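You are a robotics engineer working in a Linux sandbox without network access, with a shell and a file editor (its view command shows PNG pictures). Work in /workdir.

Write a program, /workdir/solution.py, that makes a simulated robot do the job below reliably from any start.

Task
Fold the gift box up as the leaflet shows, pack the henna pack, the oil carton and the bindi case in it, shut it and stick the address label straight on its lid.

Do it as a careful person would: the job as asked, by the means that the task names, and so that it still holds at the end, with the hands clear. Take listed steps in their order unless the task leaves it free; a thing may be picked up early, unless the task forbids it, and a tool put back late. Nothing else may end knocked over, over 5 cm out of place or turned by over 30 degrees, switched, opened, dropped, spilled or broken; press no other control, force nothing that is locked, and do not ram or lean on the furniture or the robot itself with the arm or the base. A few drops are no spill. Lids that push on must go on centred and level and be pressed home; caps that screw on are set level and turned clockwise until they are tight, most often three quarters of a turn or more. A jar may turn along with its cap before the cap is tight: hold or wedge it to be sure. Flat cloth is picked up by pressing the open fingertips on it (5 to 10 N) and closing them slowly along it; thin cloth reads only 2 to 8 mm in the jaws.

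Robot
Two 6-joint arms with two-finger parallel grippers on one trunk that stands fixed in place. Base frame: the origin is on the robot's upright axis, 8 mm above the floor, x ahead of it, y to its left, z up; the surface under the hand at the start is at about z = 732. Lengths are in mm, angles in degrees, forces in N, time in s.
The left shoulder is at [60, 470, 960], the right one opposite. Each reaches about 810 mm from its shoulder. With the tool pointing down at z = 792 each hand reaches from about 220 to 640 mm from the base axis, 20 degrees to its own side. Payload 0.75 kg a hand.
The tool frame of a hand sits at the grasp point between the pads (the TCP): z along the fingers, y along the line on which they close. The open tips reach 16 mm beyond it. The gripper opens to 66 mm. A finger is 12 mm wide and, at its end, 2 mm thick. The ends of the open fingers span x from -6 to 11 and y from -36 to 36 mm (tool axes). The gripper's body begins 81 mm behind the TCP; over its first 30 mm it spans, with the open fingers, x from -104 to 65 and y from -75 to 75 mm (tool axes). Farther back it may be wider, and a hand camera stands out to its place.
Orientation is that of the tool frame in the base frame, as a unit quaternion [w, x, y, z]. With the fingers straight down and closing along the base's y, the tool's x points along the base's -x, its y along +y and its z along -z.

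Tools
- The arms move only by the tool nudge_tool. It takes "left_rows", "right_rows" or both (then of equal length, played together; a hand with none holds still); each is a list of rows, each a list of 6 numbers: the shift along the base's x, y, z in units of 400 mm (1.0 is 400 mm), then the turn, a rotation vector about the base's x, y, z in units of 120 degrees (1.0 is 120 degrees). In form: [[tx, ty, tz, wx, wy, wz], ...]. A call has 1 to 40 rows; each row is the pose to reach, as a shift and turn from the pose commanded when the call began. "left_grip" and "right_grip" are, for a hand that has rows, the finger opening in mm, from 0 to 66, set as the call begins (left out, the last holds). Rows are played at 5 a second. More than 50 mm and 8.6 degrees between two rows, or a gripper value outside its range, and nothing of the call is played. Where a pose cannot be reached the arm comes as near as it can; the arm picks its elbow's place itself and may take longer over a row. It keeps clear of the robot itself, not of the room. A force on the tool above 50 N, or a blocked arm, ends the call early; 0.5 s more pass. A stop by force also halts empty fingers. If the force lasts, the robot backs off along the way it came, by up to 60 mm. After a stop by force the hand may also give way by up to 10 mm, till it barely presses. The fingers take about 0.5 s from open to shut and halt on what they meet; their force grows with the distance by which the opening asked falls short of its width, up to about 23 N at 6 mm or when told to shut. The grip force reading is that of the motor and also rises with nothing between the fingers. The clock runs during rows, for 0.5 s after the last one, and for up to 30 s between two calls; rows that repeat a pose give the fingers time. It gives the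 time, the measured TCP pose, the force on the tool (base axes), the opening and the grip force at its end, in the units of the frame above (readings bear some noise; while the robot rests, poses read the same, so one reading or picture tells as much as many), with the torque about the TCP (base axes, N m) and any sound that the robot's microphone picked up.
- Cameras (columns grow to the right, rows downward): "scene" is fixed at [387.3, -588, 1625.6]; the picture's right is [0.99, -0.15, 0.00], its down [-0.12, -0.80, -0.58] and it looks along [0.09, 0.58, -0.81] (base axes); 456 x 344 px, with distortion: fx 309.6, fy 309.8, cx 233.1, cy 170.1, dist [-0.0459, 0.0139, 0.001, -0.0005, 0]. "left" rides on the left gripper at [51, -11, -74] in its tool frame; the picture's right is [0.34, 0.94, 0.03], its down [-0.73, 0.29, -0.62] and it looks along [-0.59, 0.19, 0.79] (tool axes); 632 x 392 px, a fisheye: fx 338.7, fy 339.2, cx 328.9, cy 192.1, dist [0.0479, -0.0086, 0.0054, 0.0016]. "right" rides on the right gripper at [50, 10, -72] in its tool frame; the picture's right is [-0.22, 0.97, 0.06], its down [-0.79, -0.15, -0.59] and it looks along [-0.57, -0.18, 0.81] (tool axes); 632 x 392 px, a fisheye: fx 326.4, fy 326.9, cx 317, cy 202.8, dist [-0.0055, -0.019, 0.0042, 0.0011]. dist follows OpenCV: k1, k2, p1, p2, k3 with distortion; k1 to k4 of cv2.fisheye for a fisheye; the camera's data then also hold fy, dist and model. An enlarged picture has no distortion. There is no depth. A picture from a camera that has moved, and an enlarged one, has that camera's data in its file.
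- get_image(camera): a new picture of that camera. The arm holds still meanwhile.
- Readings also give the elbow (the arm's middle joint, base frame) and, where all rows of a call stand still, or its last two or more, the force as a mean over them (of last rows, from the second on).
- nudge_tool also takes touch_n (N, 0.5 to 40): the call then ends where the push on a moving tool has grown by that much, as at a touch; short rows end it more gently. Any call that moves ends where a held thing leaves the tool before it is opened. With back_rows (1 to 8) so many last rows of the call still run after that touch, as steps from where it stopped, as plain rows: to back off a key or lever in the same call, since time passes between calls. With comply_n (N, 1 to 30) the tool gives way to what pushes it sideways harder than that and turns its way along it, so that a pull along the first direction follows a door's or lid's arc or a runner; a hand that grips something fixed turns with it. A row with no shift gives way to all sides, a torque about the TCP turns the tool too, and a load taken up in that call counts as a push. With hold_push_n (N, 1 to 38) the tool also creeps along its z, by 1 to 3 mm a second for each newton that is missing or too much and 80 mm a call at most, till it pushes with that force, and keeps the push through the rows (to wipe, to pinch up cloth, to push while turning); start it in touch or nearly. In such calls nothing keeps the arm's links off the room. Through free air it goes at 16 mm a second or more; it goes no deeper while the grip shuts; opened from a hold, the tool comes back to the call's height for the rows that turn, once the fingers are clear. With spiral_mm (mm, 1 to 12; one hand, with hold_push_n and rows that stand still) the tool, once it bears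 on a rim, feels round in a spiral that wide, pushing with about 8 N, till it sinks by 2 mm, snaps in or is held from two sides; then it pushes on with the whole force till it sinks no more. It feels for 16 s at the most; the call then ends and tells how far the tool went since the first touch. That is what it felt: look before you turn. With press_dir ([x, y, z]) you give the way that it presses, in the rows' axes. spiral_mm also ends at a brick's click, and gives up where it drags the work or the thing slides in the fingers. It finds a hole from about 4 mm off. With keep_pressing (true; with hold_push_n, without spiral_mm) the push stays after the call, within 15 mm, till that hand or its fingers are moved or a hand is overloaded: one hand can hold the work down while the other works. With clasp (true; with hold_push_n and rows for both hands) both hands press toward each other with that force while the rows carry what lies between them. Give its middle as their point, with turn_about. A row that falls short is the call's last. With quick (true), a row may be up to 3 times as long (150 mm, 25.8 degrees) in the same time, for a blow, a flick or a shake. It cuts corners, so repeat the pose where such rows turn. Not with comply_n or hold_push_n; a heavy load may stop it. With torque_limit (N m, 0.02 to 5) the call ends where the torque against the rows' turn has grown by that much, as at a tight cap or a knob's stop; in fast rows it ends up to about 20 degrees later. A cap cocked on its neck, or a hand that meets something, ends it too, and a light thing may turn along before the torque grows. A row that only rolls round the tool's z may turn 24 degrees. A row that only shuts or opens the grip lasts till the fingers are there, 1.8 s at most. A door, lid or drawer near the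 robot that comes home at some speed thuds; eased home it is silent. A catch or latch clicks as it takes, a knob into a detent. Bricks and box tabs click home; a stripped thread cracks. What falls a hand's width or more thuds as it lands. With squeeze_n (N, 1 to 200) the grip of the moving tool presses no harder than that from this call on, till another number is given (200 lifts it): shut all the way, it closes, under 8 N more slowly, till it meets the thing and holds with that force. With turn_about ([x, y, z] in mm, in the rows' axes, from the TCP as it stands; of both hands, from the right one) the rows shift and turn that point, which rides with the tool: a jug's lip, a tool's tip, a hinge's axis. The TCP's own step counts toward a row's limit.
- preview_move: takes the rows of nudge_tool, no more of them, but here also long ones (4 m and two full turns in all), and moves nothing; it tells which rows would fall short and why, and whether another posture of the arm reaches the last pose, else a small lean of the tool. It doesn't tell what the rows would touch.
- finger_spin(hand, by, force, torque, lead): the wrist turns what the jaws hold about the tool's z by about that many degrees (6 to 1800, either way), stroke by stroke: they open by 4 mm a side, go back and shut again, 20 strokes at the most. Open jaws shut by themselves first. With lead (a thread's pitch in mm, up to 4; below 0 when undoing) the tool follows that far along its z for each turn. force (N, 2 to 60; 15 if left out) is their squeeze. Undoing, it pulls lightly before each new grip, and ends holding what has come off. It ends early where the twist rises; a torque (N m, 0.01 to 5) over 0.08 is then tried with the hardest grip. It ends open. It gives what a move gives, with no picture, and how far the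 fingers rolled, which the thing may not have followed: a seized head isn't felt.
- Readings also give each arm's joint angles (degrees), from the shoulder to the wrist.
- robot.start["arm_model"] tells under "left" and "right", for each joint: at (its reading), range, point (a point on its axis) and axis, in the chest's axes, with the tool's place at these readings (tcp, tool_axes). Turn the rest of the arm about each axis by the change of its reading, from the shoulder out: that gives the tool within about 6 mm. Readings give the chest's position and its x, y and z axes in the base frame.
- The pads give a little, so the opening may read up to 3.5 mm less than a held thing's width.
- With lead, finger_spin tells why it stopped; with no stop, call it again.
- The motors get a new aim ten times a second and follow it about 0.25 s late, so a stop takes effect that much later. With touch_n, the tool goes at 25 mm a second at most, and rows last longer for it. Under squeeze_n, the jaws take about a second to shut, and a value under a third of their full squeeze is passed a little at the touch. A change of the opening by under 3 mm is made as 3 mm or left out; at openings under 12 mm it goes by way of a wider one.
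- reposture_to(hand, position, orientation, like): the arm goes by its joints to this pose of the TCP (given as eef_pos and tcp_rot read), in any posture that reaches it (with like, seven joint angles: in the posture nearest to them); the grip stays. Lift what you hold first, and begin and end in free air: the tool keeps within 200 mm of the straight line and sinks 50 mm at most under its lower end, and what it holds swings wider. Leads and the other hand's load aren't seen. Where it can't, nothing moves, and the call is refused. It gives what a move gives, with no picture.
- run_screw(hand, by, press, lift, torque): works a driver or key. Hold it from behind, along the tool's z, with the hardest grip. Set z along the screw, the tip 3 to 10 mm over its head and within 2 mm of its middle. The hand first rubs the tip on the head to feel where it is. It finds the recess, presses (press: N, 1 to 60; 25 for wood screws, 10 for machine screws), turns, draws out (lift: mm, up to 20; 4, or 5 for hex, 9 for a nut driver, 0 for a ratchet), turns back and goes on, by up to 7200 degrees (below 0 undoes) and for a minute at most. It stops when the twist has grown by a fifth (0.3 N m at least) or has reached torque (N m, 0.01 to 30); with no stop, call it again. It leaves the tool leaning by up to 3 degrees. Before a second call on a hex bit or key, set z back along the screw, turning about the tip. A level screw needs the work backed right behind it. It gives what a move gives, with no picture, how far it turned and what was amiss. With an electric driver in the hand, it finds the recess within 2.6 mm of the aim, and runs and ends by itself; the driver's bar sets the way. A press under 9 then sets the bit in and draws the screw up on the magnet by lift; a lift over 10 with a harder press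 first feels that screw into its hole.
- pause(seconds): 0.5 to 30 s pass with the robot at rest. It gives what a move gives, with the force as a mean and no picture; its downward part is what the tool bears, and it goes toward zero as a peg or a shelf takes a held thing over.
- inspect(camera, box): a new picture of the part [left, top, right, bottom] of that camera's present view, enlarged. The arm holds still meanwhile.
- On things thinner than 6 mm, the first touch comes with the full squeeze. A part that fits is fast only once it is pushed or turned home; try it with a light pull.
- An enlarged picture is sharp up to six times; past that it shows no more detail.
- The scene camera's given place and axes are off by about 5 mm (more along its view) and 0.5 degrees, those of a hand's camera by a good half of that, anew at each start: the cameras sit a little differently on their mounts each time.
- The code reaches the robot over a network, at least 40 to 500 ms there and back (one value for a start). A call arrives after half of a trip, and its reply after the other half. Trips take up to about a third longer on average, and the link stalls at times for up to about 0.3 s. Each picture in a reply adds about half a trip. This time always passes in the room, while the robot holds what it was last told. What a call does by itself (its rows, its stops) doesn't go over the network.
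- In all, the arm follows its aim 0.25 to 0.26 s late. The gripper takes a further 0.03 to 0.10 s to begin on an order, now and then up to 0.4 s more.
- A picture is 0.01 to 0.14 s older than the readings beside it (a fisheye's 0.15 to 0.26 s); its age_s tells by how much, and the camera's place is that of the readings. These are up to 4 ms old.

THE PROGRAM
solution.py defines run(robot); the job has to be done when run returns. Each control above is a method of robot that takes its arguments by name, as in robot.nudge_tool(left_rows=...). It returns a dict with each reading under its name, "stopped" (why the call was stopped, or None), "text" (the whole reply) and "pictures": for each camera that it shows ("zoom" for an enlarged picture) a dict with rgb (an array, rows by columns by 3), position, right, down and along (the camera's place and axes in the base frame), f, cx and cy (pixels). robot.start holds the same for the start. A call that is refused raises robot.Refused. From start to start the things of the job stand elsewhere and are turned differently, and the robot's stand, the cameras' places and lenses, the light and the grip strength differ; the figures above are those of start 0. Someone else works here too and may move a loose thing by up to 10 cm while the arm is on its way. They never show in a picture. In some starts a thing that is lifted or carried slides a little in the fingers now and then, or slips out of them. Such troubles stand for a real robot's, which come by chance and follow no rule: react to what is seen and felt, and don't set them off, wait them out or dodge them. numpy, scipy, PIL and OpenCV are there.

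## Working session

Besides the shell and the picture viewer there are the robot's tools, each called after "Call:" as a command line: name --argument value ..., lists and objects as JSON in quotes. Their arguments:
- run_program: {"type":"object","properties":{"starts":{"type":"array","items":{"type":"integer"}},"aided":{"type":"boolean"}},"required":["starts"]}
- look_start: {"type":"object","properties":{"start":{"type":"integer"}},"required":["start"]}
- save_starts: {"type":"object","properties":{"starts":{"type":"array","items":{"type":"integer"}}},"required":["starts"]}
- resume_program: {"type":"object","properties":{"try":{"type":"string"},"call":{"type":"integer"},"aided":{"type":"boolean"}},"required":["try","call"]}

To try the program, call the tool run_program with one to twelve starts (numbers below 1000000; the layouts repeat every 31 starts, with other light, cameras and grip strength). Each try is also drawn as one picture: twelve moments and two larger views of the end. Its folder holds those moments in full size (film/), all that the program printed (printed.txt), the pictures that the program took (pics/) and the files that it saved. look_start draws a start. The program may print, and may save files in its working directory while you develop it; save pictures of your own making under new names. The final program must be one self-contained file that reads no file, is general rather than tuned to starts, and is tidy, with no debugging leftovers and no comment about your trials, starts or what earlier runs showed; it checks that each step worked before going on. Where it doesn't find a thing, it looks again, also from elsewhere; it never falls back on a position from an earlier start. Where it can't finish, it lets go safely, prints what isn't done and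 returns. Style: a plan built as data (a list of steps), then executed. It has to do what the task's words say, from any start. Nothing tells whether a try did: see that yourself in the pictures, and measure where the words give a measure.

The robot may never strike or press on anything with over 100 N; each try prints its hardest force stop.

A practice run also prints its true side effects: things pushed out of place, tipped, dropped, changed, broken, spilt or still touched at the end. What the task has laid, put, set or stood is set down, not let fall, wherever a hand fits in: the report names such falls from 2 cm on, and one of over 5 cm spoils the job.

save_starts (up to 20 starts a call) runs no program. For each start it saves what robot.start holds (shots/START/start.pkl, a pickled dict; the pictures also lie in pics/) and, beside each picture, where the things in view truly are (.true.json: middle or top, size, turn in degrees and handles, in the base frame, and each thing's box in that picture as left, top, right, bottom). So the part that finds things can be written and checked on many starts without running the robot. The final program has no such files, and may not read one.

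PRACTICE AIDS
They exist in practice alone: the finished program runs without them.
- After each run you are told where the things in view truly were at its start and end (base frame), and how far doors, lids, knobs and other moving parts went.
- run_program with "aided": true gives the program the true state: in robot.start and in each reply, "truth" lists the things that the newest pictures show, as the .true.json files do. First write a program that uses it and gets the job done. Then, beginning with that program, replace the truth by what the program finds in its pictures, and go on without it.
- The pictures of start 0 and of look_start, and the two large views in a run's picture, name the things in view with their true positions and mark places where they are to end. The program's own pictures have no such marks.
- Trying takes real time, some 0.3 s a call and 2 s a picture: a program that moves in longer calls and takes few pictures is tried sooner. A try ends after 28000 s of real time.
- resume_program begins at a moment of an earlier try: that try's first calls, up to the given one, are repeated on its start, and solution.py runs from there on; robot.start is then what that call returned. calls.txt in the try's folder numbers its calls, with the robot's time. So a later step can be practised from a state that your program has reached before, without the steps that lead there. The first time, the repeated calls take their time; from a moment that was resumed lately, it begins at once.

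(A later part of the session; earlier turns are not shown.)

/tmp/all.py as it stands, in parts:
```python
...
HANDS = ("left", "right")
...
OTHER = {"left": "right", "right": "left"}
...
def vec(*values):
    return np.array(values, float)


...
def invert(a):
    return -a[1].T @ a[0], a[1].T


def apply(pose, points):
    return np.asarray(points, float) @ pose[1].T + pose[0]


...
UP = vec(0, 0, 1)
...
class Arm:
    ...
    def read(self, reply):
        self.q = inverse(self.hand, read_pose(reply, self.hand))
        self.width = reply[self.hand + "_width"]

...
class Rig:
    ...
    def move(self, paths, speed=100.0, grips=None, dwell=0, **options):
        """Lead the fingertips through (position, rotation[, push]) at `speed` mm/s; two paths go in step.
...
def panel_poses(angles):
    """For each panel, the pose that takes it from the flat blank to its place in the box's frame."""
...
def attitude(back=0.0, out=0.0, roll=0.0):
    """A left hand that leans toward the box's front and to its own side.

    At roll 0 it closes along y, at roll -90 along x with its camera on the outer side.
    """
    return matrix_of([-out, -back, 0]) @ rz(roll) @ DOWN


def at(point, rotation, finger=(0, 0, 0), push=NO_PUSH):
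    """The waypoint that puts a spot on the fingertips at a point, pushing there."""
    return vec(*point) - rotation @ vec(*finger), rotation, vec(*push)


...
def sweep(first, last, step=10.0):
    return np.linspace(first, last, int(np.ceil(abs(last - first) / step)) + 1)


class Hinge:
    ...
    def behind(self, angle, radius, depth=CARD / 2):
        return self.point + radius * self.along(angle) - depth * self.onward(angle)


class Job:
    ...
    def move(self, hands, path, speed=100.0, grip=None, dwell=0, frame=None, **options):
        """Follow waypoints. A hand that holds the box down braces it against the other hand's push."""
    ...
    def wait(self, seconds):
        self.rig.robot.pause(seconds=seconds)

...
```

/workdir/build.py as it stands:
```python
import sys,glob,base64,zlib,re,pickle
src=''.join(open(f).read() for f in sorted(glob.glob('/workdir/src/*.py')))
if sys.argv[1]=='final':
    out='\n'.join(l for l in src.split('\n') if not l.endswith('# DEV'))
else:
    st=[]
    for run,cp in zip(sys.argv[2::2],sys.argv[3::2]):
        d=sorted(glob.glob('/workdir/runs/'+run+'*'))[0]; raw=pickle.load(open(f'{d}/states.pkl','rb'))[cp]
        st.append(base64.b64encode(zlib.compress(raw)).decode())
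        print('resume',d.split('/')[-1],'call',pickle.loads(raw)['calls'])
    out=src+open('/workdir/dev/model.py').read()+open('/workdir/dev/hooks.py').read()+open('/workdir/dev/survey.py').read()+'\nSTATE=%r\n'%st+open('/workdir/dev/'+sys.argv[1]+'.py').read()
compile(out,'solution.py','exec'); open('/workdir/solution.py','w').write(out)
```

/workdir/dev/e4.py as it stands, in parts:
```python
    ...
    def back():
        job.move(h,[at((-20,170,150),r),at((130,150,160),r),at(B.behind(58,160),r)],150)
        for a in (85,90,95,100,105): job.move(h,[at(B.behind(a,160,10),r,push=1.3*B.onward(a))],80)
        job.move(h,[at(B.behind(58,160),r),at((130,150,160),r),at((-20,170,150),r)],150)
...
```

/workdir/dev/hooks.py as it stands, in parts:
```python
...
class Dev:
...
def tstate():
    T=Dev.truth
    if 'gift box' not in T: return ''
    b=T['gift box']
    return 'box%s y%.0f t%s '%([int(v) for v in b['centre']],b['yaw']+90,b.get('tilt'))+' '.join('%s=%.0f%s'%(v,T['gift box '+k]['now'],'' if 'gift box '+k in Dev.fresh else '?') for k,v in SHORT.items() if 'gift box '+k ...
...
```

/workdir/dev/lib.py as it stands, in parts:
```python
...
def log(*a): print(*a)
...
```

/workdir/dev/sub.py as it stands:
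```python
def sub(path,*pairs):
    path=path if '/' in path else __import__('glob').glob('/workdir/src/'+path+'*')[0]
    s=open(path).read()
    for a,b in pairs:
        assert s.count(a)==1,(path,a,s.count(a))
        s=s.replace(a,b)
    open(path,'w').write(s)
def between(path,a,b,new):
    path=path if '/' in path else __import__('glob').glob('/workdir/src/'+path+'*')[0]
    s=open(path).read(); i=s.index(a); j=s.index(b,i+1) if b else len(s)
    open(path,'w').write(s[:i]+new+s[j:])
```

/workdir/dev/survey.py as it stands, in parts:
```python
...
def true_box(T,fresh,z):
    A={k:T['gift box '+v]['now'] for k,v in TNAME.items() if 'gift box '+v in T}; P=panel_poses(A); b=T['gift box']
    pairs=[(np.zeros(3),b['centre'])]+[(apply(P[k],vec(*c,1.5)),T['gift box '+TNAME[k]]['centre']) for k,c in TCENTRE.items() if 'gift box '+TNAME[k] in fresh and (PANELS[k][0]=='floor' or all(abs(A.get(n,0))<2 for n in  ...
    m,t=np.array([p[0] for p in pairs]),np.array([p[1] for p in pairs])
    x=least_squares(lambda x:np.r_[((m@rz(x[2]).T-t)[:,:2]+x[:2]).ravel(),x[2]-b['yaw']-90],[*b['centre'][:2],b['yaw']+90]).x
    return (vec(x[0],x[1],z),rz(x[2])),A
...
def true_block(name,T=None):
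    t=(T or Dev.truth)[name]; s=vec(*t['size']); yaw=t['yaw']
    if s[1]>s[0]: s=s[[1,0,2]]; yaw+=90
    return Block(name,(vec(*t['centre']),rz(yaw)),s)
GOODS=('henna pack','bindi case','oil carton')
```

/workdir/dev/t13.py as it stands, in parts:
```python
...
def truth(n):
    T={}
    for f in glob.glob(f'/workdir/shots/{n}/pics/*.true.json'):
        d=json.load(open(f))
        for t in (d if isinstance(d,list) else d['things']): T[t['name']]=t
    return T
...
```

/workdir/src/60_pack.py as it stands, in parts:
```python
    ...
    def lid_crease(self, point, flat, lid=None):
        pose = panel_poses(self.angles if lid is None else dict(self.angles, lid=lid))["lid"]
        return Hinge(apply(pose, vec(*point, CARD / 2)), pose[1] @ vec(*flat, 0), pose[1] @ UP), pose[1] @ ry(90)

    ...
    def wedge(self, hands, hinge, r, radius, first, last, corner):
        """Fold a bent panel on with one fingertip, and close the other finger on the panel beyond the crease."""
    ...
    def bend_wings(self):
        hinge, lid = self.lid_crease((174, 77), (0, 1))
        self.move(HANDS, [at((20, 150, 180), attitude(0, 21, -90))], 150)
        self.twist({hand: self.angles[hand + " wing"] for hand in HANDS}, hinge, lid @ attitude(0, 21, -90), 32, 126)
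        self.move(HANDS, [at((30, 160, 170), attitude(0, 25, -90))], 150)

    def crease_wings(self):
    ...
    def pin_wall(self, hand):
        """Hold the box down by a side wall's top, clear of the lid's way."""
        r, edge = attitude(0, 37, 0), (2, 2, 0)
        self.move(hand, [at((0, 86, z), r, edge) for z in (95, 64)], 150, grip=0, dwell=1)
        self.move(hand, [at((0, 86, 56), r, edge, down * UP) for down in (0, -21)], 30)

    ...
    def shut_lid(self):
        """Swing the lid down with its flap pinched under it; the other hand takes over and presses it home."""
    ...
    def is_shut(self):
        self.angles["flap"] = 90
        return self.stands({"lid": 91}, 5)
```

Call:
resume_program --try "073_start4" --call 581 --aided true

```text
start 4: the program ran to its end; ended at 1273 s after 48 calls; force stops 0; side effects: none; picture: runs/075_start4/film.png
truly, at the start (base frame, mm): gift box middle [319.0, -152.0, 733.0], turned -83.0 degrees; henna pack middle [439.0, 193.0, 747.0], turned -153.0 degrees; gift box inside top [323.0, -152.0, 734.0], turned -83.0 degrees; oil carton middle [421.0, 252.0, 751.0], turned 56.0 degrees; bindi case middle [354.0, 344.0, 746.0], turned -85.0 degrees; address label middle [396.0, -400.0, 806.0], turned -120.0 degrees; gift box back wall middle [396.0, -143.0, 733.0], turned to -0.0 degrees (shut 90.0, open 0.0); gift box right back ear middle [407.0, -250.0, 733.0], turned to 0.0 degrees (shut 90.0, open 0.0); gift board middle [404.0, 267.0, 735.0], turned -155.0 degrees; gift box lid middle [472.0, -134.0, 733.0], turned to -0.0 degrees (shut 90.0, open 0.0); gift box right outer wall middle [332.0, -267.0, 733.0], turned to -0.0 degrees (shut 90.0, open 0.0); gift box right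 lid wing middle [484.0, -230.0, 733.0], turned to 0.0 degrees (shut 90.0, open 0.0); gift box left back ear middle [382.0, -37.0, 733.0], turned to 0.0 degrees (shut 90.0, open 0.0); gift box right wall top middle [335.0, -296.0, 733.0], turned to -0.0 degrees (shut 90.0, open 0.0); gift box front wall middle [241.0, -161.0, 733.0], turned to 0.0 degrees (shut 90.0, open 0.0); gift box left lid wing middle [462.0, -39.0, 733.0], turned to 0.0 degrees (shut 90.0, open 0.0)
truly, at the end (base frame, mm): gift box middle [388.0, 3.0, 733.0], turned -103.0 degrees; henna pack middle [409.0, -1.0, 743.0], turned 78.0 degrees; oil carton middle [373.0, -29.0, 746.0], turned 77.0 degrees; bindi case middle [377.0, 45.0, 741.0], turned 167.0 degrees; gift box right lid wing middle [370.0, -73.0, 802.0], turned to 88.8 degrees (shut 90.0, open 0.0); gift box right wall top middle [369.0, -80.0, 785.0], turned to 94.8 degrees (shut 90.0, open 0.0); gift box left lid wing middle [405.0, 78.0, 802.0], turned to 89.0 degrees (shut 90.0, open 0.0); gift box left wall top middle [408.0, 86.0, 786.0], turned to 82.4 degrees (shut 90.0, open 0.0); gift box right outer wall middle [368.0, -84.0, 759.0], turned to 89.5 degrees (shut 90.0, open 0.0); gift box right inner wall middle [370.0, -77.0, 759.0], turned to 84.4 degrees (shut 90.0, open 0.0); gift box left outer wall middle [408.0, 89.0, 759.0], turned to 89.5 degrees (shut 90.0, open 0.0); gift box left inner wall middle [407.0, 82.0, 761.0], turned to 96.7 degrees (shut 90.0, open 0.0); gift board middle [404.0, 267.0, 735.0], turned -155.0 degrees; gift box tuck flap middle [348.0, 12.0, 830.0], turned to 88.5 degrees (shut 90.0, open 0.0); gift box lid middle [400.0, 0.0, 817.0], turned to 50.4 degrees (shut 90.0, open 0.0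); gift box front wall middle [338.0, 14.0, 759.0], turned to 89.4 degrees (shut 90.0, open 0.0)
truly, parts that move: gift box back wall turns from 90 (shut) to 0 (open) degrees: -0 at the start, -0 to 91.4 on the way, 90.8 at the end; gift box right back ear turns from 90 (shut) to 0 (open) degrees: 0 at the start, 0 to 89.5 on the way, 89.4 at the end; gift box lid turns from 90 (shut) to 0 (open) degrees: -0 at the start, -0 to 91.2 on the way, 50.4 at the end; gift box right outer wall turns from 90 (shut) to 0 (open) degrees: -0 at the start, -0 to 89.9 on the way, 89.5 at the end; gift box right lid wing turns from 90 (shut) to 0 (open) degrees: 0 at the start, -0.3 to 149 on the way, 88.8 at the end; gift box left back ear turns from 90 (shut) to 0 (open) degrees: 0 at the start, 0 to 0 on the way, 0 at the end; gift box right wall top turns from 90 (shut) to 0 (open) degrees: -0 at the start, -0 to 95 on the way, 94.8 at the end; gift box front wall turns from 90 (shut) to 0 (open) degrees: 0 at the start, 0 to 89.5 on the way, 89.4 at the end
FAILED 24 its check failed
```

```bash
cd /workdir && ./R 075
```

```text
== 075_start4 s24 call 603 t 1224 cpu 2
#### 23 bend the tuck flap
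  seen [394.   1.] -3.1 err [-1.2 -0. ] 0.1 flap 58/56 Lw 94/89 Lt 90/82 Li 90/97
#### 24 shut the lid
  lid press [-0.93  2.09 -3.77]
  seen [394.  -3.] -13.4 err [ 0.  -0.4] 0.1 F 101/89 lid 49/50 Lw 94/89 Lt 90/82 Li 90/97 Rt 90/95 Ri 90/84
CHECK FAILED shut the lid
FAILED 24 Traceback (most recent call last):
<run_path>.Failed: its check failed
14:45
```

```bash
cd /workdir && ./V 075 23 24 200 | grep -v "|  *$" | head -36; echo; grep -A22 "checkpoint flap" runs/051*/log.txt | tail -19| cut -c1-170; grep -v "^  File\|^    " runs/052*/log.txt | tail -12 | cut -c1-200
```

```text
#### 23 bend the tuck flap
#582 R [2 -84 65] e[-0.4 -0 0.8] F[1 -0 2] w0 | box[388,7,733] y-2 t0 F=90 B=90 lid=4 Lfe=89 Lbe=89 Lo=90 Lt=82 Li=97 Lw=89 Rfe=89 Rbe=89 Ro=90 Rt=90 Ri=89 Rw=89 
#588 L [22 58 147] e[-0.7 -1 0.8] F[-4 2 5] w2 R [2 -84 57] e[-0.3 -1.2 -1.9] F[3 1 19] w0 | box[389,6,733] y-3 lid=8 flap=95 Rfe=90 Rbe=90 
#590 L [27 58 167] e[-0.4 -0.5 -1.7] F[-1 0 -0] w2 R [2 -84 57] e[-0.3 -1.2 -1.9] F[2 1 21] w0 | lid=6 flap=42 
#591 L [24 58 162] e[0.1 -0.7 -0.8] F[1 1 2] w2 R [2 -84 57] e[-0.4 -1.2 -1.9] F[2 1 20] w0 | flap=57 
#592 L [24 58 162] e[-0.2 -0.8 -1 ] F[2 -1 2] w20 | flap=56 
  seen [394.   1.] -3.1 err [-1.2 -0. ] 0.1 flap 58/56 Lw 94/89 Lt 90/82 Li 90/97
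== checkpoint s24 call 603 t 1224 cpu 2 box[389, 6, 733] y-3 t0 F=90? B=90? lid=6? flap=56 Lfe=89 Lbe=89? Lo=90 Lt=82 Li=97 Lw=89 Rfe=89? Rbe=89? Ro=90 Rt=90 Ri=89 Rw=89
#### 24 shut the lid
#604 R [2 -84 65] e[-0.4 0.4 -0.6] F[1 0 3] w0 | Rfe=89 Rbe=89 
#605 R [2 -84 57] e[-0.2 0.3 -2.3] F[3 4 20] w0 | Rt=95 Ri=84 
#608 L [35 33 137] e[1 -0.5 5.7] F[-6 6 5] w34 R [2 -84 57] e[-0.3 0.1 -2.3] F[3 2 20] w0 | lid=7 flap=106 
#609 L [33 33 133] e[1.2 -0.9 3.5] F[6 -4 5] w24 R [2 -84 57] e[-0.3 -0.1 -2.3] F[3 3 20] w0 | B=89 lid=8 flap=128 
#610 L [36 33 128] e[1.6 -0.9 7.7] F[-3 3 0] w18 R [2 -84 57] e[-0.9 0.9 -1.5] F[2 0 1] w0 | lid=5 flap=135 ['stopped in row 1 (left hand): the held thing left the tool; the comman']
#611 L [36 33 128] e[0 -2.5 3.4] F[3 -4 6] w18 R [2 -84 57] e[-0.1 -0.5 -2.5] F[2 6 19] w0 | box[390,5,733] lid=8 flap=143 Ro=89 
#612 L [-23 33 70] e[-1.7 -2 -1.2] F[-1 -3 4] w18 R [2 -84 57] e[-1.4 -0.5 -2.5] F[5 3 20] w0 | box[387,5,733] y-2 lid=70 flap=149 Ro=90 
#613 R [2 -84 70] e[0.5 -0.9 -1.5] F[-1 1 -3] w0 | box[388,5,733] y-3 lid=71 
#616 L [-45 39 85] e[0.2 -1.4 0.8] F[2 -3 -4] w28 | box[392,3,733] y-11 flap=103 
#617 L [-60 150 140] e[1.7 0.1 -1.3] F[-4 4 -1] w28 | B=91 
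#618 R [-24 -27 61] e[-0.2 -0.9 -0.2] F[1 0 4] w0 | F=89 lid=89 flap=91 
#619 R [-24 -27 61] e[-0.9 -2.1 -3.8] F[-0 0 10] w0 | box[391,1,733] lid=91 flap=90 
  lid press [-0.93  2.09 -3.77]
#620 R [-25 -27 121] e[-1.7 0.5 -3 ] F[-0 -1 -3] w0 | box[388,3,733] y-13 lid=51 flap=89 
  seen [394.  -3.] -13.4 err [ 0.  -0.4] 0.1 F 101/89 lid 49/50 Lw 94/89 Lt 90/82 Li 90/97 Rt 90/95 Ri 90/84
CHECK FAILED shut the lid
FAILED 24 Traceback (most recent call last):
<run_path>.Failed: its check failed
  snap 1 failed box[388, 3, 733] y-13 t0 F=89? B=91? lid=50 flap=88 Lfe=89? Lbe=89? Lo=90 Lt=82 Li=97 Lw=89 Rfe=89? Rbe=89? Ro=90 Rt=95 Ri=84 Rw=89
END box[388, 3, 733] y-13 t0 F=89? B=91? lid=50 flap=88 Lfe=89? Lbe=89? Lo=90 Lt=82 Li=97 Lw=89 Rfe=89? Rbe=89? Ro=90 Rt=95 Ri=84 Rw=89

#354 L [38 33 138] e[0.9 1.2 4.4] F[-4 5 5] w34 | lid=5 flap=112 
#355 L [37 33 133] e[1.8 1.3 4.6] F[-4 3 2] w24 | flap=129 ['stopped in row 1 (left hand): the held thing left the tool; the comman']
#356 L [37 33 133] e[2.4 1.2 3.9] F[6 -3 6] w24 R [-15 -175 125] e[0.3 -0.5 -1 ] F[-1 -2 0] w50 | flap=131 
#357 L [39 33 129] e[3.6 0.8 6.5] F[-3 2 1] w17 | lid=3 flap=144 ['stopped in row 1 (left hand): the held thing left the tool; the comman']
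#358 L [39 33 129] e[3.2 0.8 5.7] F[0 3 6] w17 R [-15 -175 125] e[0.3 -0.5 0.9] F[2 1 -2] w50 | lid=4 flap=146 
#359 L [-21 33 72] e[4.2 2.7 -0.5] F[-2 -2 5] w18 | box[377,17,745] y1 F=90 B=91 lid=70 flap=152 Rw=88 
#360 R [-15 -27 98] e[-0.5 -0.5 -0.8] F[-4 -4 1] w0 |  
#361 R [-19 -27 87] e[0.7 -1.6 -2.2] F[0 -0 4] w0 | lid=71 
== checkpoint swung call 361 t 895 cpu 1 box[377, 17, 745] y1 t0 F=90 B=91? lid=71 flap=152 Lfe=90? Lbe=89? Lo=90 Lt=86 Li=94 Lw=88 Rfe=89? Rbe=89? Ro=90? Rt=93 Ri=86 Rw=
#362 L [-43 39 87] e[1.5 -0.1 0.8] F[2 -4 -4] w28 | box[381,17,745] y-2 flap=102 
#363 L [-60 150 140] e[1.1 0 1.8] F[-0 -0 -3] w28 |  
#364 R [-24 -27 63] e[2.3 -1.3 0.4] F[1 -0 7] w0 | F=89 lid=88 flap=92 Lw=89 Rw=89 
#365 R [-24 -27 63] e[0.9 -3 -4.8] F[1 2 6] w0 | box[381,16,745] B=92 lid=91 flap=90 
#366 R [-24 -27 63] e[1 -3 -5] F[2 1 14] w0 |  
#367 R [-24 -27 63] e[1.1 -3.1 -5.1] F[1 2 20] w0 |  
#368 R [-23 -27 123] e[0.4 0 0.8] F[0 -0 -4] w0 | B=91 
#369 R [-15 -175 125] e[0.7 1.2 2.1] F[2 2 -1] w0 |  
  snap 3 shut box[381, 16, 745] y-2 t0 F=89 B=91? lid=91 flap=90? Lfe=90? Lbe=89? Lo=90 Lt=86 Li=94 Lw=89 Rfe=89? Rbe=89? Ro=90 Rt=93 Ri=86 Rw=89
  relocate [380.74  16.25 744.69] -2.2
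#371 L [-65 362 255] e[0.3 0.2 2.4] F[0 -0 -3] w28 | box[381,16,745] y-2 t0 F=89 B=91 lid=91 flap=90 Lfe=89 Lbe=89 Lo=90 Lt=86 Li=94 Lw=89 Rfe=89 Rbe=89 Ro=90 Rt=93 Ri=86 Rw=89 
{'name': 'address label', 'centre': [411.0, -401.0, 818.0], 'size': [55.0, 78.0, 0.0], 'yaw': -70.0, 'tilt': 0, 'foot_top_z': [818.0, 819.0]}
#372 R [-80 -4 153] e[0.7 -1.2 -1.2] F[-2 -6 0] w0 |  
  snap 1 lid box[381, 16, 745] y-2 t0 F=89 B=91? lid=91 flap=90 Lfe=89? Lbe=89? Lo=90? Lt=86 Li=94 Lw=89 Rfe=89? Rbe=89? Ro=90 Rt=93 Ri=86 Rw=89
#374 R [22 -402 171] e[1.1 0.2 -2 ] F[-5 -1 -1] w0 |  
  snap 2 label box[381, 16, 745] y-2 t0 F=89? B=91? lid=91? flap=90? Lfe=89? Lbe=89? Lo=90 Lt=86 Li=94 Lw=89? Rfe=89? Rbe=89 Ro=90 Rt=93 Ri=86 Rw=89
#376 R [11 -413 124] e[0.7 -0.6 1.2] F[4 1 0] w0 |  
  snap 3 label box[381, 16, 745] y-2 t0 F=89? B=91? lid=91? flap=90? Lfe=89? Lbe=89? Lo=90 Lt=86 Li=94 Lw=89? Rfe=89? Rbe=89 Ro=90 Rt=93 Ri=86 Rw=89
#378 R [39 -465 125] e[-0.3 0.7 -2.6] F[-3 1 1] w0 |  
  snap 4 label box[381, 16, 745] y-2 t0 F=89? B=91? lid=91? flap=90? Lfe=89? Lbe=89? Lo=90 Lt=86 Li=94 Lw=89 Rfe=89? Rbe=89 Ro=90 Rt=93 Ri=86 Rw=89?
#380 R [-36 -398 255] e[-0.3 -0.7 0 ] F[0 0 -2] w0 |  
== checkpoint seen call 380 t 933 cpu 0 box[381, 16, 745] y-2 t0 F=89? B=91? lid=91? flap=90? Lfe=89? Lbe=89? Lo=90 Lt=86 Li=94 Lw=89 Rfe=89? Rbe=89? Ro=90 Rt=93 Ri=86 Rw=89
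```

```bash
cd /workdir && cat > dev/t44.py <<'E'
exec(open('/workdir/dev/lib.py').read())
for run,c in (('051_start1','shut'),('075_start4','619')):
    T=pickle.loads(pickle.load(open('runs/%s/states.pkl'%run,'rb'))[c])['truth']
    b,A=true_box(T,set(T),T['gift box']['centre'][2]-1.5); print(run,{SH:A[SH] for SH in A})
    for g in GOODS:
        t=true_block(g,T); c=apply(invert(b),t.corners); print('  ',g,c.min(0).round(),c.max(0).round(),T[g].get('tilt'))
R=pickle.load(open('runs/051_start1/rec.pkl','rb'))
for x in R:
    if 364<=x['call']<=368: print(x['o']['clock'],[l for l in x['o']['text'].split('\n') if not l.startswith(('left_','right_','chest','clock'))],[k for k in x['o'] if not k.startswith(('left','right'))],{t['name'][9:]:t['now'] for t in x['o'].get('truth',[]) if 'now' in t and t['name'][9:] in('lid','tuck flap','front wall','back wall')})
E
python3 dev/t44.py
cat > dev/e64.py <<'E'
def experiment(job):
    r = attitude(-7, 40, -90)
    def on_lid(a, above=0.0, force=0.0):
        return at(apply(panel_poses(dict(job.angles, lid=a))["lid"], vec(180, 35, -above)), r, (10, 0, 0), -force * UP)
    for force,t in ((8,6),(14,1),(22,1),(22,6),(32,3)):
        job.move('right',[on_lid(90,0,force)],40,dwell=1); job.wait(t)
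        job.move('right',[on_lid(90),on_lid(90,10)],40,dwell=3)
        log(force,t,{k:Dev.truth['gift box '+k]['now'] for k in('lid','tuck flap','front wall','back wall')})
        if Dev.truth['gift box lid']['now']>88: break
E
python3 build.py e64 075 619
```

```text
051_start1 {'front': 89.1, 'back': 91.4, 'lid': 91.2, 'flap': 90.3, 'left front ear': 89.5, 'left back ear': 89.4, 'left wing': 88.8, 'left outer': 89.5, 'left top': 85.7, 'left inner': 93.5, 'right front ear': 89.4, 'right back ear': 89.4, 'right wing': 88.8, 'right outer': 89.5, 'right top': 92.8, 'right inner': 86.4}
   henna pack [ 13. -68.   3.] [46. 58. 20.] 0
   bindi case [-42.  15.   3.] [12. 58. 20.] 0
   oil carton [-17. -65.   3.] [ 6.  2. 24.] 0
075_start4 {'front': 89.1, 'back': 91.4, 'lid': 91.2, 'flap': 89.6, 'left front ear': 89.4, 'left back ear': 89.4, 'left wing': 89.0, 'left outer': 89.5, 'left top': 82.4, 'left inner': 96.7, 'right front ear': 89.4, 'right back ear': 89.4, 'right wing': 88.8, 'right outer': 89.5, 'right top': 94.8, 'right inner': 84.4}
   henna pack [  6. -63.   3.] [43. 63. 20.] 0
   bindi case [-39.  19.   2.] [10. 59. 17.] 0
   oil carton [-22. -73.   2.] [10.  4. 26.] 0
900.9 ["right joints allow a turn about the tool's z of: [260.0, -80.0]"] ['stopped', 'text', 'clock', 'chest position', 'chest axes', 'truth'] {'lid': 87.6, 'tuck flap': 92.4, 'front wall': 89.1, 'back wall': 91.4}
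902.1 ["right joints allow a turn about the tool's z of: [260.0, -80.0]"] ['stopped', 'text', 'clock', 'chest position', 'chest axes', 'truth'] {'lid': 91.2, 'tuck flap': 90.4, 'front wall': 89.1, 'back wall': 91.5}
903.6 ["right joints allow a turn about the tool's z of: [260.0, -80.0]"] ['stopped', 'text', 'clock', 'chest position', 'chest axes', 'truth'] {'lid': 91.2, 'tuck flap': 90.3, 'front wall': 89.1, 'back wall': 91.5}
905.0 ["right joints allow a turn about the tool's z of: [260.0, -80.0]"] ['stopped', 'text', 'clock', 'chest position', 'chest axes', 'truth'] {'lid': 91.3, 'tuck flap': 90.3, 'front wall': 89.1, 'back wall': 91.5}
907.9 ["right joints allow a turn about the tool's z of: [250.0, -100.0]"] ['stopped', 'text', 'clock', 'chest position', 'chest axes', 'truth'] {'lid': 91.2, 'front wall': 89.1, 'tuck flap': 90.3, 'back wall': 91.4}
resume 075_start4 call 619
```

Call:
resume_program --try "075_start4" --call 619 --aided true

```text
start 4: the program ran to its end; ended at 1299 s after 15 calls; force stops 0; side effects: bk box lid is still touched; picture: runs/076_start4/film.png
truly, at the start (base frame, mm): gift box middle [319.0, -152.0, 733.0], turned -83.0 degrees; henna pack middle [439.0, 193.0, 747.0], turned -153.0 degrees; gift box inside top [323.0, -152.0, 734.0], turned -83.0 degrees; oil carton middle [421.0, 252.0, 751.0], turned 56.0 degrees; bindi case middle [354.0, 344.0, 746.0], turned -85.0 degrees; address label middle [396.0, -400.0, 806.0], turned -120.0 degrees; gift box back wall middle [396.0, -143.0, 733.0], turned to -0.0 degrees (shut 90.0, open 0.0); gift box right back ear middle [407.0, -250.0, 733.0], turned to 0.0 degrees (shut 90.0, open 0.0); gift board middle [404.0, 267.0, 735.0], turned -155.0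 degrees; gift box lid middle [472.0, -134.0, 733.0], turned to -0.0 degrees (shut 90.0, open 0.0); gift box right outer wall middle [332.0, -267.0, 733.0], turned to -0.0 degrees (shut 90.0, open 0.0); gift box right lid wing middle [484.0, -230.0, 733.0], turned to 0.0 degrees (shut 90.0, open 0.0); gift box left back ear middle [382.0, -37.0, 733.0], turned to 0.0 degrees (shut 90.0, open 0.0); gift box right wall top middle [335.0, -296.0, 733.0], turned to -0.0 degrees (shut 90.0, open 0.0); gift box front wall middle [241.0, -161.0, 733.0], turned to 0.0 degrees (shut 90.0, open 0.0); gift box left lid wing middle [462.0, -39.0, 733.0], turned to 0.0 degrees (shut 90.0, open 0.0)
truly, at the end (base frame, mm): gift box middle [389.0, -4.0, 733.0], turned -101.0 degrees; henna pack middle [410.0, -6.0, 743.0], turned 80.0 degrees; gift box inside top [393.0, -5.0, 734.0], turned -101.0 degrees; oil carton middle [374.0, -37.0, 746.0], turned 79.0 degrees; bindi case middle [376.0, 38.0, 741.0], turned 170.0 degrees; address label middle [396.0, -400.0, 806.0], turned -120.0 degrees; gift box lid middle [389.0, -4.0, 791.0], turned to 82.5 degrees (shut 90.0, open 0.0); gift box tuck flap middle [341.0, 5.0, 774.0], turned to 96.2 degrees (shut 90.0, open 0.0); gift box right wall top middle [372.0, -88.0, 785.0], turned to 94.8 degrees (shut 90.0, open 0.0); gift box right lid wing middle [372.0, -80.0, 772.0], turned to 88.8 degrees (shut 90.0, open 0.0); gift box front wall middle [338.0, 6.0, 759.0], turned to 89.4 degrees (shut 90.0, open 0.0); gift box right inner wall middle [373.0, -84.0, 759.0], turned to 84.4 degrees (shut 90.0, open 0.0); gift box right front ear middle [344.0, -82.0, 758.0], turned to 89.4 degrees (shut 90.0, open 0.0); gift box right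 outer wall middle [372.0, -91.0, 759.0], turned to 89.5 degrees (shut 90.0, open 0.0); gift box back wall middle [439.0, -14.0, 759.0], turned to 91.1 degrees (shut 90.0, open 0.0); gift box left lid wing middle [401.0, 72.0, 772.0], turned to 89.0 degrees (shut 90.0, open 0.0)
truly, parts that move: gift box back wall turns from 90 (shut) to 0 (open) degrees: -0 at the start, -0 to 91.4 on the way, 91.1 at the end; gift box right back ear turns from 90 (shut) to 0 (open) degrees: 0 at the start, 0 to 0 on the way, 0 at the end; gift box lid turns from 90 (shut) to 0 (open) degrees: -0 at the start, -0 to 91.5 on the way, 82.5 at the end; gift box right outer wall turns from 90 (shut) to 0 (open) degrees: -0 at the start, -0 to 89.9 on the way, 89.5 at the end; gift box right lid wing turns from 90 (shut) to 0 (open) degrees: 0 at the start, 0 to 88.9 on the way, 88.8 at the end; gift box left back ear turns from 90 (shut) to 0 (open) degrees: 0 at the start, 0 to 0 on the way, 0 at the end; gift box right wall top turns from 90 (shut) to 0 (open) degrees: -0 at the start, -0 to 95 on the way, 94.8 at the end; gift box front wall turns from 90 (shut) to 0 (open) degrees: 0 at the start, 0 to 89.5 on the way, 89.4 at the end
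```

```bash
cd /workdir && ./L 076
```

```text
runs/076_start4
14:49
#620 R [-24 -27 61] e[-1.1 -2.1 -3.9] F[-0 1 10] w0 | box[391,1,733] y-11 t0 F=89 B=91 lid=91 flap=90 Lfe=89 Lbe=89 Lo=90 Lt=82 Li=97 Lw=89 Rfe=89 Rbe=89 Ro=90 Rt=95 Ri=84 Rw=89 
#622 R [-25 -27 71] e[0.7 0.6 0.4] F[2 1 -4] w0 | box[392,3,733] y-12 lid=81 flap=97 
8 6 {'lid': 80.9, 'tuck flap': 97.3, 'front wall': 89.3, 'back wall': 91.2}
#623 R [-24 -27 61] e[-2.1 -2.8 -4.1] F[2 -2 17] w0 | box[390,-1,733] y-11 lid=91 flap=90 
#625 R [-25 -27 71] e[0.1 0.3 -0.9] F[1 0 -3] w0 | box[391,1,733] lid=82 flap=96 
14 1 {'lid': 82.0, 'tuck flap': 96.5, 'front wall': 89.3, 'back wall': 91.1}
#626 R [-24 -27 61] e[-2.6 -3.3 -4.4] F[-3 -3 23] w0 | box[389,-2,733] lid=92 flap=90 
#628 R [-25 -27 71] e[-1.1 -0.1 -0.6] F[1 0 -3] w0 | box[389,-1,733] lid=82 flap=97 
22 1 {'lid': 81.8, 'tuck flap': 96.6, 'front wall': 89.4, 'back wall': 91.1}
#629 R [-24 -27 61] e[-3.5 -4.9 -4.1] F[-0 -2 22] w0 | box[387,-5,733] lid=92 flap=90 
#631 R [-25 -27 71] e[0.1 -0.7 -0.7] F[0 -0 -4] w0 | box[389,-3,733] lid=82 flap=97 
22 6 {'lid': 81.8, 'tuck flap': 96.7, 'front wall': 89.4, 'back wall': 91.1}
#632 R [-24 -27 61] e[-3.2 -5.1 -4.4] F[-2 -4 33] w0 | box[386,-7,733] lid=92 flap=90 
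#634 R [-25 -27 71] e[-0.3 0.1 -1.5] F[-0 -0 -4] w0 | box[389,-4,733] lid=82 flap=96 
32 3 {'lid': 82.5, 'tuck flap': 96.2, 'front wall': 89.4, 'back wall': 91.1}
END box[389, -4, 733] y-11 t0 F=89 B=91 lid=82 flap=96 Lfe=89? Lbe=89? Lo=90? Lt=82? Li=97? Lw=89 Rfe=89 Rbe=89? Ro=90 Rt=95 Ri=84 Rw=89
```

```bash
cd /workdir
python3 - <<'E'
exec(open('/workdir/dev/sub.py').read())
between('60','    def wedge(','    def bend_wings(','')
between('60','    def crease_wings(','    def pin_wall(','''    def crease_wings(self):
        """Fold both wings on with one fingertip each, and close the other fingers on the lid's back."""
        def spot(a, width, back=0.0):
            return at(hinge.behind(a, 29), lid @ attitude(0, 68, -90), (-5, -width / 2, back))

        (hinge, lid), first = self.lid_crease((168, 77), (0, 1)), min(self.angles[hand + " wing"] for hand in HANDS)
        self.move(HANDS, [at((30, 160, 170), attitude(0, 25, -90)), spot(first, 36, 32)], 140, grip=36)
        self.move(HANDS, [spot(first, 36, 8)] + [spot(a, 36) for a in sweep(first, 115)], 50)
        for a, width in ((127, 26), (140, 21.5), (152, 16.5)):
            self.move(HANDS, [spot(a, width)], 50, grip=width)
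        self.wait(10)
        position, r, _ = spot(a, width)
        self.move(HANDS, [at(position + (-6, 8, 0), r)], 50, grip=50)
        self.move(HANDS, [at(position + (-10, 60, 15), r)], 80)

''')
between('60','    def shut_lid(','    def is_shut(','''    def shut_lid(self):
        """Swing the lid down with one fingertip on its back and one bending the flap just enough to pass the front wall.

        The flap keeps its spring, which holds the lid shut.
        """
        def astride(lid, flap, force, width=29, back=0.0):
            hinge, axes = self.lid_crease((202.6, 35), (1, 0), lid)
            return at(hinge.behind(flap, 27), axes @ attitude(-18, 14, -90), (2, -width / 2, back), -force * hinge.flat)

        def on_top(lid, force, above=0.0):
            hinge, _ = self.lid_crease((181, 35), (1, 0), lid)
            return at(hinge.behind(0, 0) + above * UP, attitude(4, 6, -90), (2, 18, 0), -force * UP)

        hand, lid, flap = self.near, self.angles["lid"], self.angles["flap"]
        self.pin_wall(OTHER[hand])
        self.move(hand, [at((20, 130, 215), attitude(0, 25, -90)), astride(lid, flap, 0, 34, 32)], 140, grip=34)
        self.move(hand, [astride(lid, flap, 0, 34, 8)] + [astride(lid, a, (a - flap) / 12, 34) for a in sweep(flap, 100)], 50)
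        log('  start', tstate())  # DEV
        self.move(hand, [astride(lid, 100, 4)], grip=29)
        for part in np.array_split(sweep(lid, 72, 5), 5):  # DEV
            self.move(hand, [astride(a, np.interp(a, (30, 55), (100, 112)), 5) for a in part], 60)  # DEV
        self.move(hand, [astride(72, 100, 0)], 40)
        self.move(hand, [on_top(75, 2)], 80, grip=36)
        self.move(hand, [on_top(a, 3) for a in sweep(80, 90, 5)] + [on_top(90, 9)], 40)
        self.wait(15)
        self.move(hand, [on_top(90, 0), on_top(90, 0, 60)], 40)

''')
E
python3 dev/dryfull.py "[4,16]" | grep -v "raise_side\|fold_ears\|bend_wings\|rail lid"; python3 build.py full 075 s24
```

```text
== 4 ['[381. -90.] -8', '[ 357. -100.] 4', '[375.   0.] 0', '[375.   0.] 0']
  drag_box/make_room R card -0 cam lid 10
  shut_lid L jump -34 7; joint -3 j2 7
  shut_lid L plate 1 body 0
  shut_lid L card -8 rail flap 9
  shut_lid L card -14 rail flap 0
  shut_lid L card -13 rail flap 2
== 16 ['[363. -80.] 4', '[363. -80.] 4', '[363. -15.] -8', '[363. -15.] -8']
  shut_lid L plate 1 body 2
  shut_lid L plate -0 body 0
  shut_lid L card -8 rail flap 9
  shut_lid L card -14 rail flap 0
  shut_lid L card -13 rail flap 2

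resume 075_start4 call 603
```

```bash
cd /workdir && sed -i 's/axes @ attitude(-18, 14, -90)/axes @ attitude(-8 - lid \/ 4.5, 14, -90)/' src/60_pack.py && python3 dev/dryfull.py "[4,16]" | grep -v "raise_side\|fold_ears\|bend_wings\|rail lid\|rail flap"; python3 build.py full 075 s24
```

```text
== 4 ['[381. -90.] -8', '[ 357. -100.] 4', '[375.   0.] 0', '[375.   0.] 0']
  drag_box/make_room R card -0 cam lid 10
== 16 ['[363. -80.] 4', '[363. -80.] 4', '[363. -15.] -8', '[363. -15.] -8']

resume 075_start4 call 603
```

Call:
resume_program --try "075_start4" --call 603 --aided true

```text
start 4: the program ran to its end; ended at 1285 s after 26 calls; force stops 0; side effects: none; picture: runs/077_start4/film.png
truly, at the start (base frame, mm): gift box middle [319.0, -152.0, 733.0], turned -83.0 degrees; henna pack middle [439.0, 193.0, 747.0], turned -153.0 degrees; gift box inside top [323.0, -152.0, 734.0], turned -83.0 degrees; oil carton middle [421.0, 252.0, 751.0], turned 56.0 degrees; bindi case middle [354.0, 344.0, 746.0], turned -85.0 degrees; address label middle [396.0, -400.0, 806.0], turned -120.0 degrees; gift box back wall middle [396.0, -143.0, 733.0], turned to -0.0 degrees (shut 90.0, open 0.0); gift box right back ear middle [407.0, -250.0, 733.0], turned to 0.0 degrees (shut 90.0, open 0.0); gift board middle [404.0, 267.0, 735.0], turned -155.0 degrees; gift box lid middle [472.0, -134.0, 733.0], turned to -0.0 degrees (shut 90.0, open 0.0); gift box right outer wall middle [332.0, -267.0, 733.0], turned to -0.0 degrees (shut 90.0, open 0.0); gift box right lid wing middle [484.0, -230.0, 733.0], turned to 0.0 degrees (shut 90.0, open 0.0); gift box left back ear middle [382.0, -37.0, 733.0], turned to 0.0 degrees (shut 90.0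, open 0.0); gift box right wall top middle [335.0, -296.0, 733.0], turned to -0.0 degrees (shut 90.0, open 0.0); gift box front wall middle [241.0, -161.0, 733.0], turned to 0.0 degrees (shut 90.0, open 0.0); gift box left lid wing middle [462.0, -39.0, 733.0], turned to 0.0 degrees (shut 90.0, open 0.0)
truly, at the end (base frame, mm): gift box middle [392.0, 4.0, 733.0], turned -96.0 degrees; gift box right wall top middle [384.0, -81.0, 785.0], turned to 94.9 degrees (shut 90.0, open 0.0); gift box left wall top middle [400.0, 88.0, 786.0], turned to 82.4 degrees (shut 90.0, open 0.0); gift box right outer wall middle [383.0, -85.0, 759.0], turned to 89.5 degrees (shut 90.0, open 0.0); gift box right lid wing middle [385.0, -74.0, 764.0], turned to 88.8 degrees (shut 90.0, open 0.0); gift box right inner wall middle [384.0, -77.0, 759.0], turned to 84.3 degrees (shut 90.0, open 0.0); gift box left outer wall middle [401.0, 92.0, 759.0], turned to 89.5 degrees (shut 90.0, open 0.0); gift box left inner wall middle [400.0, 85.0, 761.0], turned to 96.7 degrees (shut 90.0, open 0.0); gift box left lid wing middle [400.0, 80.0, 764.0], turned to 89.0 degrees (shut 90.0, open 0.0); gift board middle [404.0, 267.0, 735.0], turned -155.0 degrees; gift box lid middle [393.0, 3.0, 783.0], turned to 91.5 degrees (shut 90.0, open 0.0); gift box tuck flap middle [343.0, 8.0, 758.0], turned to 88.0 degrees (shut 90.0, open 0.0); gift box front wall middle [340.0, 9.0, 759.0], turned to 89.3 degrees (shut 90.0, open 0.0); gift box back wall middle [443.0, -1.0, 759.0], turned to 91.1 degrees (shut 90.0, open 0.0); label feeder middle [434.0, -422.0, 769.0], turned -120.0 degrees
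truly, parts that move: gift box back wall turns from 90 (shut) to 0 (open) degrees: -0 at the start, -0 to 91.4 on the way, 91.1 at the end; gift box right back ear turns from 90 (shut) to 0 (open) degrees: 0 at the start, 0 to 0 on the way, 0 at the end; gift box lid turns from 90 (shut) to 0 (open) degrees: -0 at the start, -0 to 91.5 on the way, 91.5 at the end; gift box right outer wall turns from 90 (shut) to 0 (open) degrees: -0 at the start, -0 to 89.9 on the way, 89.5 at the end; gift box right lid wing turns from 90 (shut) to 0 (open) degrees: 0 at the start, 0 to 88.9 on the way, 88.8 at the end; gift box left back ear turns from 90 (shut) to 0 (open) degrees: 0 at the start, 0 to 0 on the way, 0 at the end; gift box right wall top turns from 90 (shut) to 0 (open) degrees: -0 at the start, -0 to 95 on the way, 94.9 at the end; gift box front wall turns from 90 (shut) to 0 (open) degrees: 0 at the start, 0 to 89.5 on the way, 89.3 at the end
FAILED 24 its check failed
```

```bash
cd /workdir && ./V 077 24 24 200 | sed 's/ R \[2 -84 57\][^|]*//'; ./R 077 | tail -n +3
```

```text
#### 24 shut the lid
#604 R [2 -84 65] e[-0.3 0.6 -0.1] F[1 -1 2] w0 | box[389,6,733] y-3 t0 F=90 B=90 lid=6 flap=56 Lfe=89 Lbe=89 Lo=90 Lt=82 Li=97 Lw=89 Rfe=89 Rbe=89 Ro=90 Rt=90 Ri=89 Rw=89 
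#605| Rt=95 Ri=84 
#606 L [38 40 196] e[-2 -1.7 -1.4] F[-6 6 -1] w34|  
#607 L [32 33 146] e[-0.2 0.8 1.4] F[0 0 6] w34| lid=7 flap=98 
  start box[389, 6, 733] y-3 t0 F=90 B=90 lid=7 flap=98 Lfe=89? Lbe=89? Lo=90? Lt=82? Li=97? Lw=89 Rfe=89 Rbe=89? Ro=90 Rt=95 Ri=84 Rw=89
#608 L [30 33 146] e[-1.2 0.6 0.1] F[5 -5 4] w29| lid=8 flap=100 
#609 L [15 33 141] e[1 0.8 0.9] F[5 -5 3] w29| B=91 lid=15 flap=102 
#610 L [-5 33 128] e[1.9 0.8 2.2] F[4 -4 4] w29| lid=28 flap=104 
#611 L [-19 33 109] e[0.5 0.1 1.9] F[1 -4 2] w29| lid=44 flap=111 
#612 L [-28 32 89] e[2.5 0.5 -0.5] F[-1 -2 5] w29| box[391,5,733] y-5 lid=58 flap=115 
#613 L [-33 32 67] e[3.1 1.1 0.9] F[-1 -1 4] w29| box[392,5,733] y-6 lid=72 flap=113 
#614 L [-39 32 68] e[1.7 0.9 1.4] F[1 -1 0] w28| lid=73 flap=102 ['stopped in row 1 (left hand): the held thing left the tool; the comman']
#615 L [-39 32 68] e[0.6 1.2 -0.3] F[1 -2 3] w29| box[392,4,733] lid=74 
#616 L [-41 33 73] e[1 -0.4 -0.4] F[-3 4 2] w36| lid=76 flap=100 
#617 L [-44 33 54] e[-0.5 1.9 -2.9] F[1 -1 9] w36| F=89 lid=92 flap=88 
#619 L [-44 33 114] e[-0.8 0.1 -1.8] F[-0 0 -3] w36|  
  seen [397.  -2.] -6.3 err [-0.7 -0.1] -0.0 lid 85/92 Lw 94/89 Lt 90/82 Li 90/97 Rt 90/95 Ri 90/84
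CHECK FAILED shut the lid
FAILED 24 Traceback (most recent call last):
<run_path>.Failed: its check failed
  snap 1 failed box[392, 4, 733] y-6 t0 F=89 B=91 lid=92 flap=88 Lfe=89? Lbe=89? Lo=90 Lt=82 Li=97 Lw=89 Rfe=89? Rbe=89? Ro=90 Rt=95 Ri=84 Rw=89
END box[392, 4, 733] y-6 t0 F=89 B=91 lid=92 flap=88 Lfe=89? Lbe=89? Lo=90 Lt=82 Li=97 Lw=89 Rfe=89? Rbe=89? Ro=90 Rt=95 Ri=84 Rw=89
  seen [397.  -2.] -6.3 err [-0.7 -0.1] -0.0 lid 85/92 Lw 94/89 Lt 90/82 Li 90/97 Rt 90/95 Ri 90/84
CHECK FAILED shut the lid
FAILED 24 Traceback (most recent call last):
<run_path>.Failed: its check failed
14:54
```

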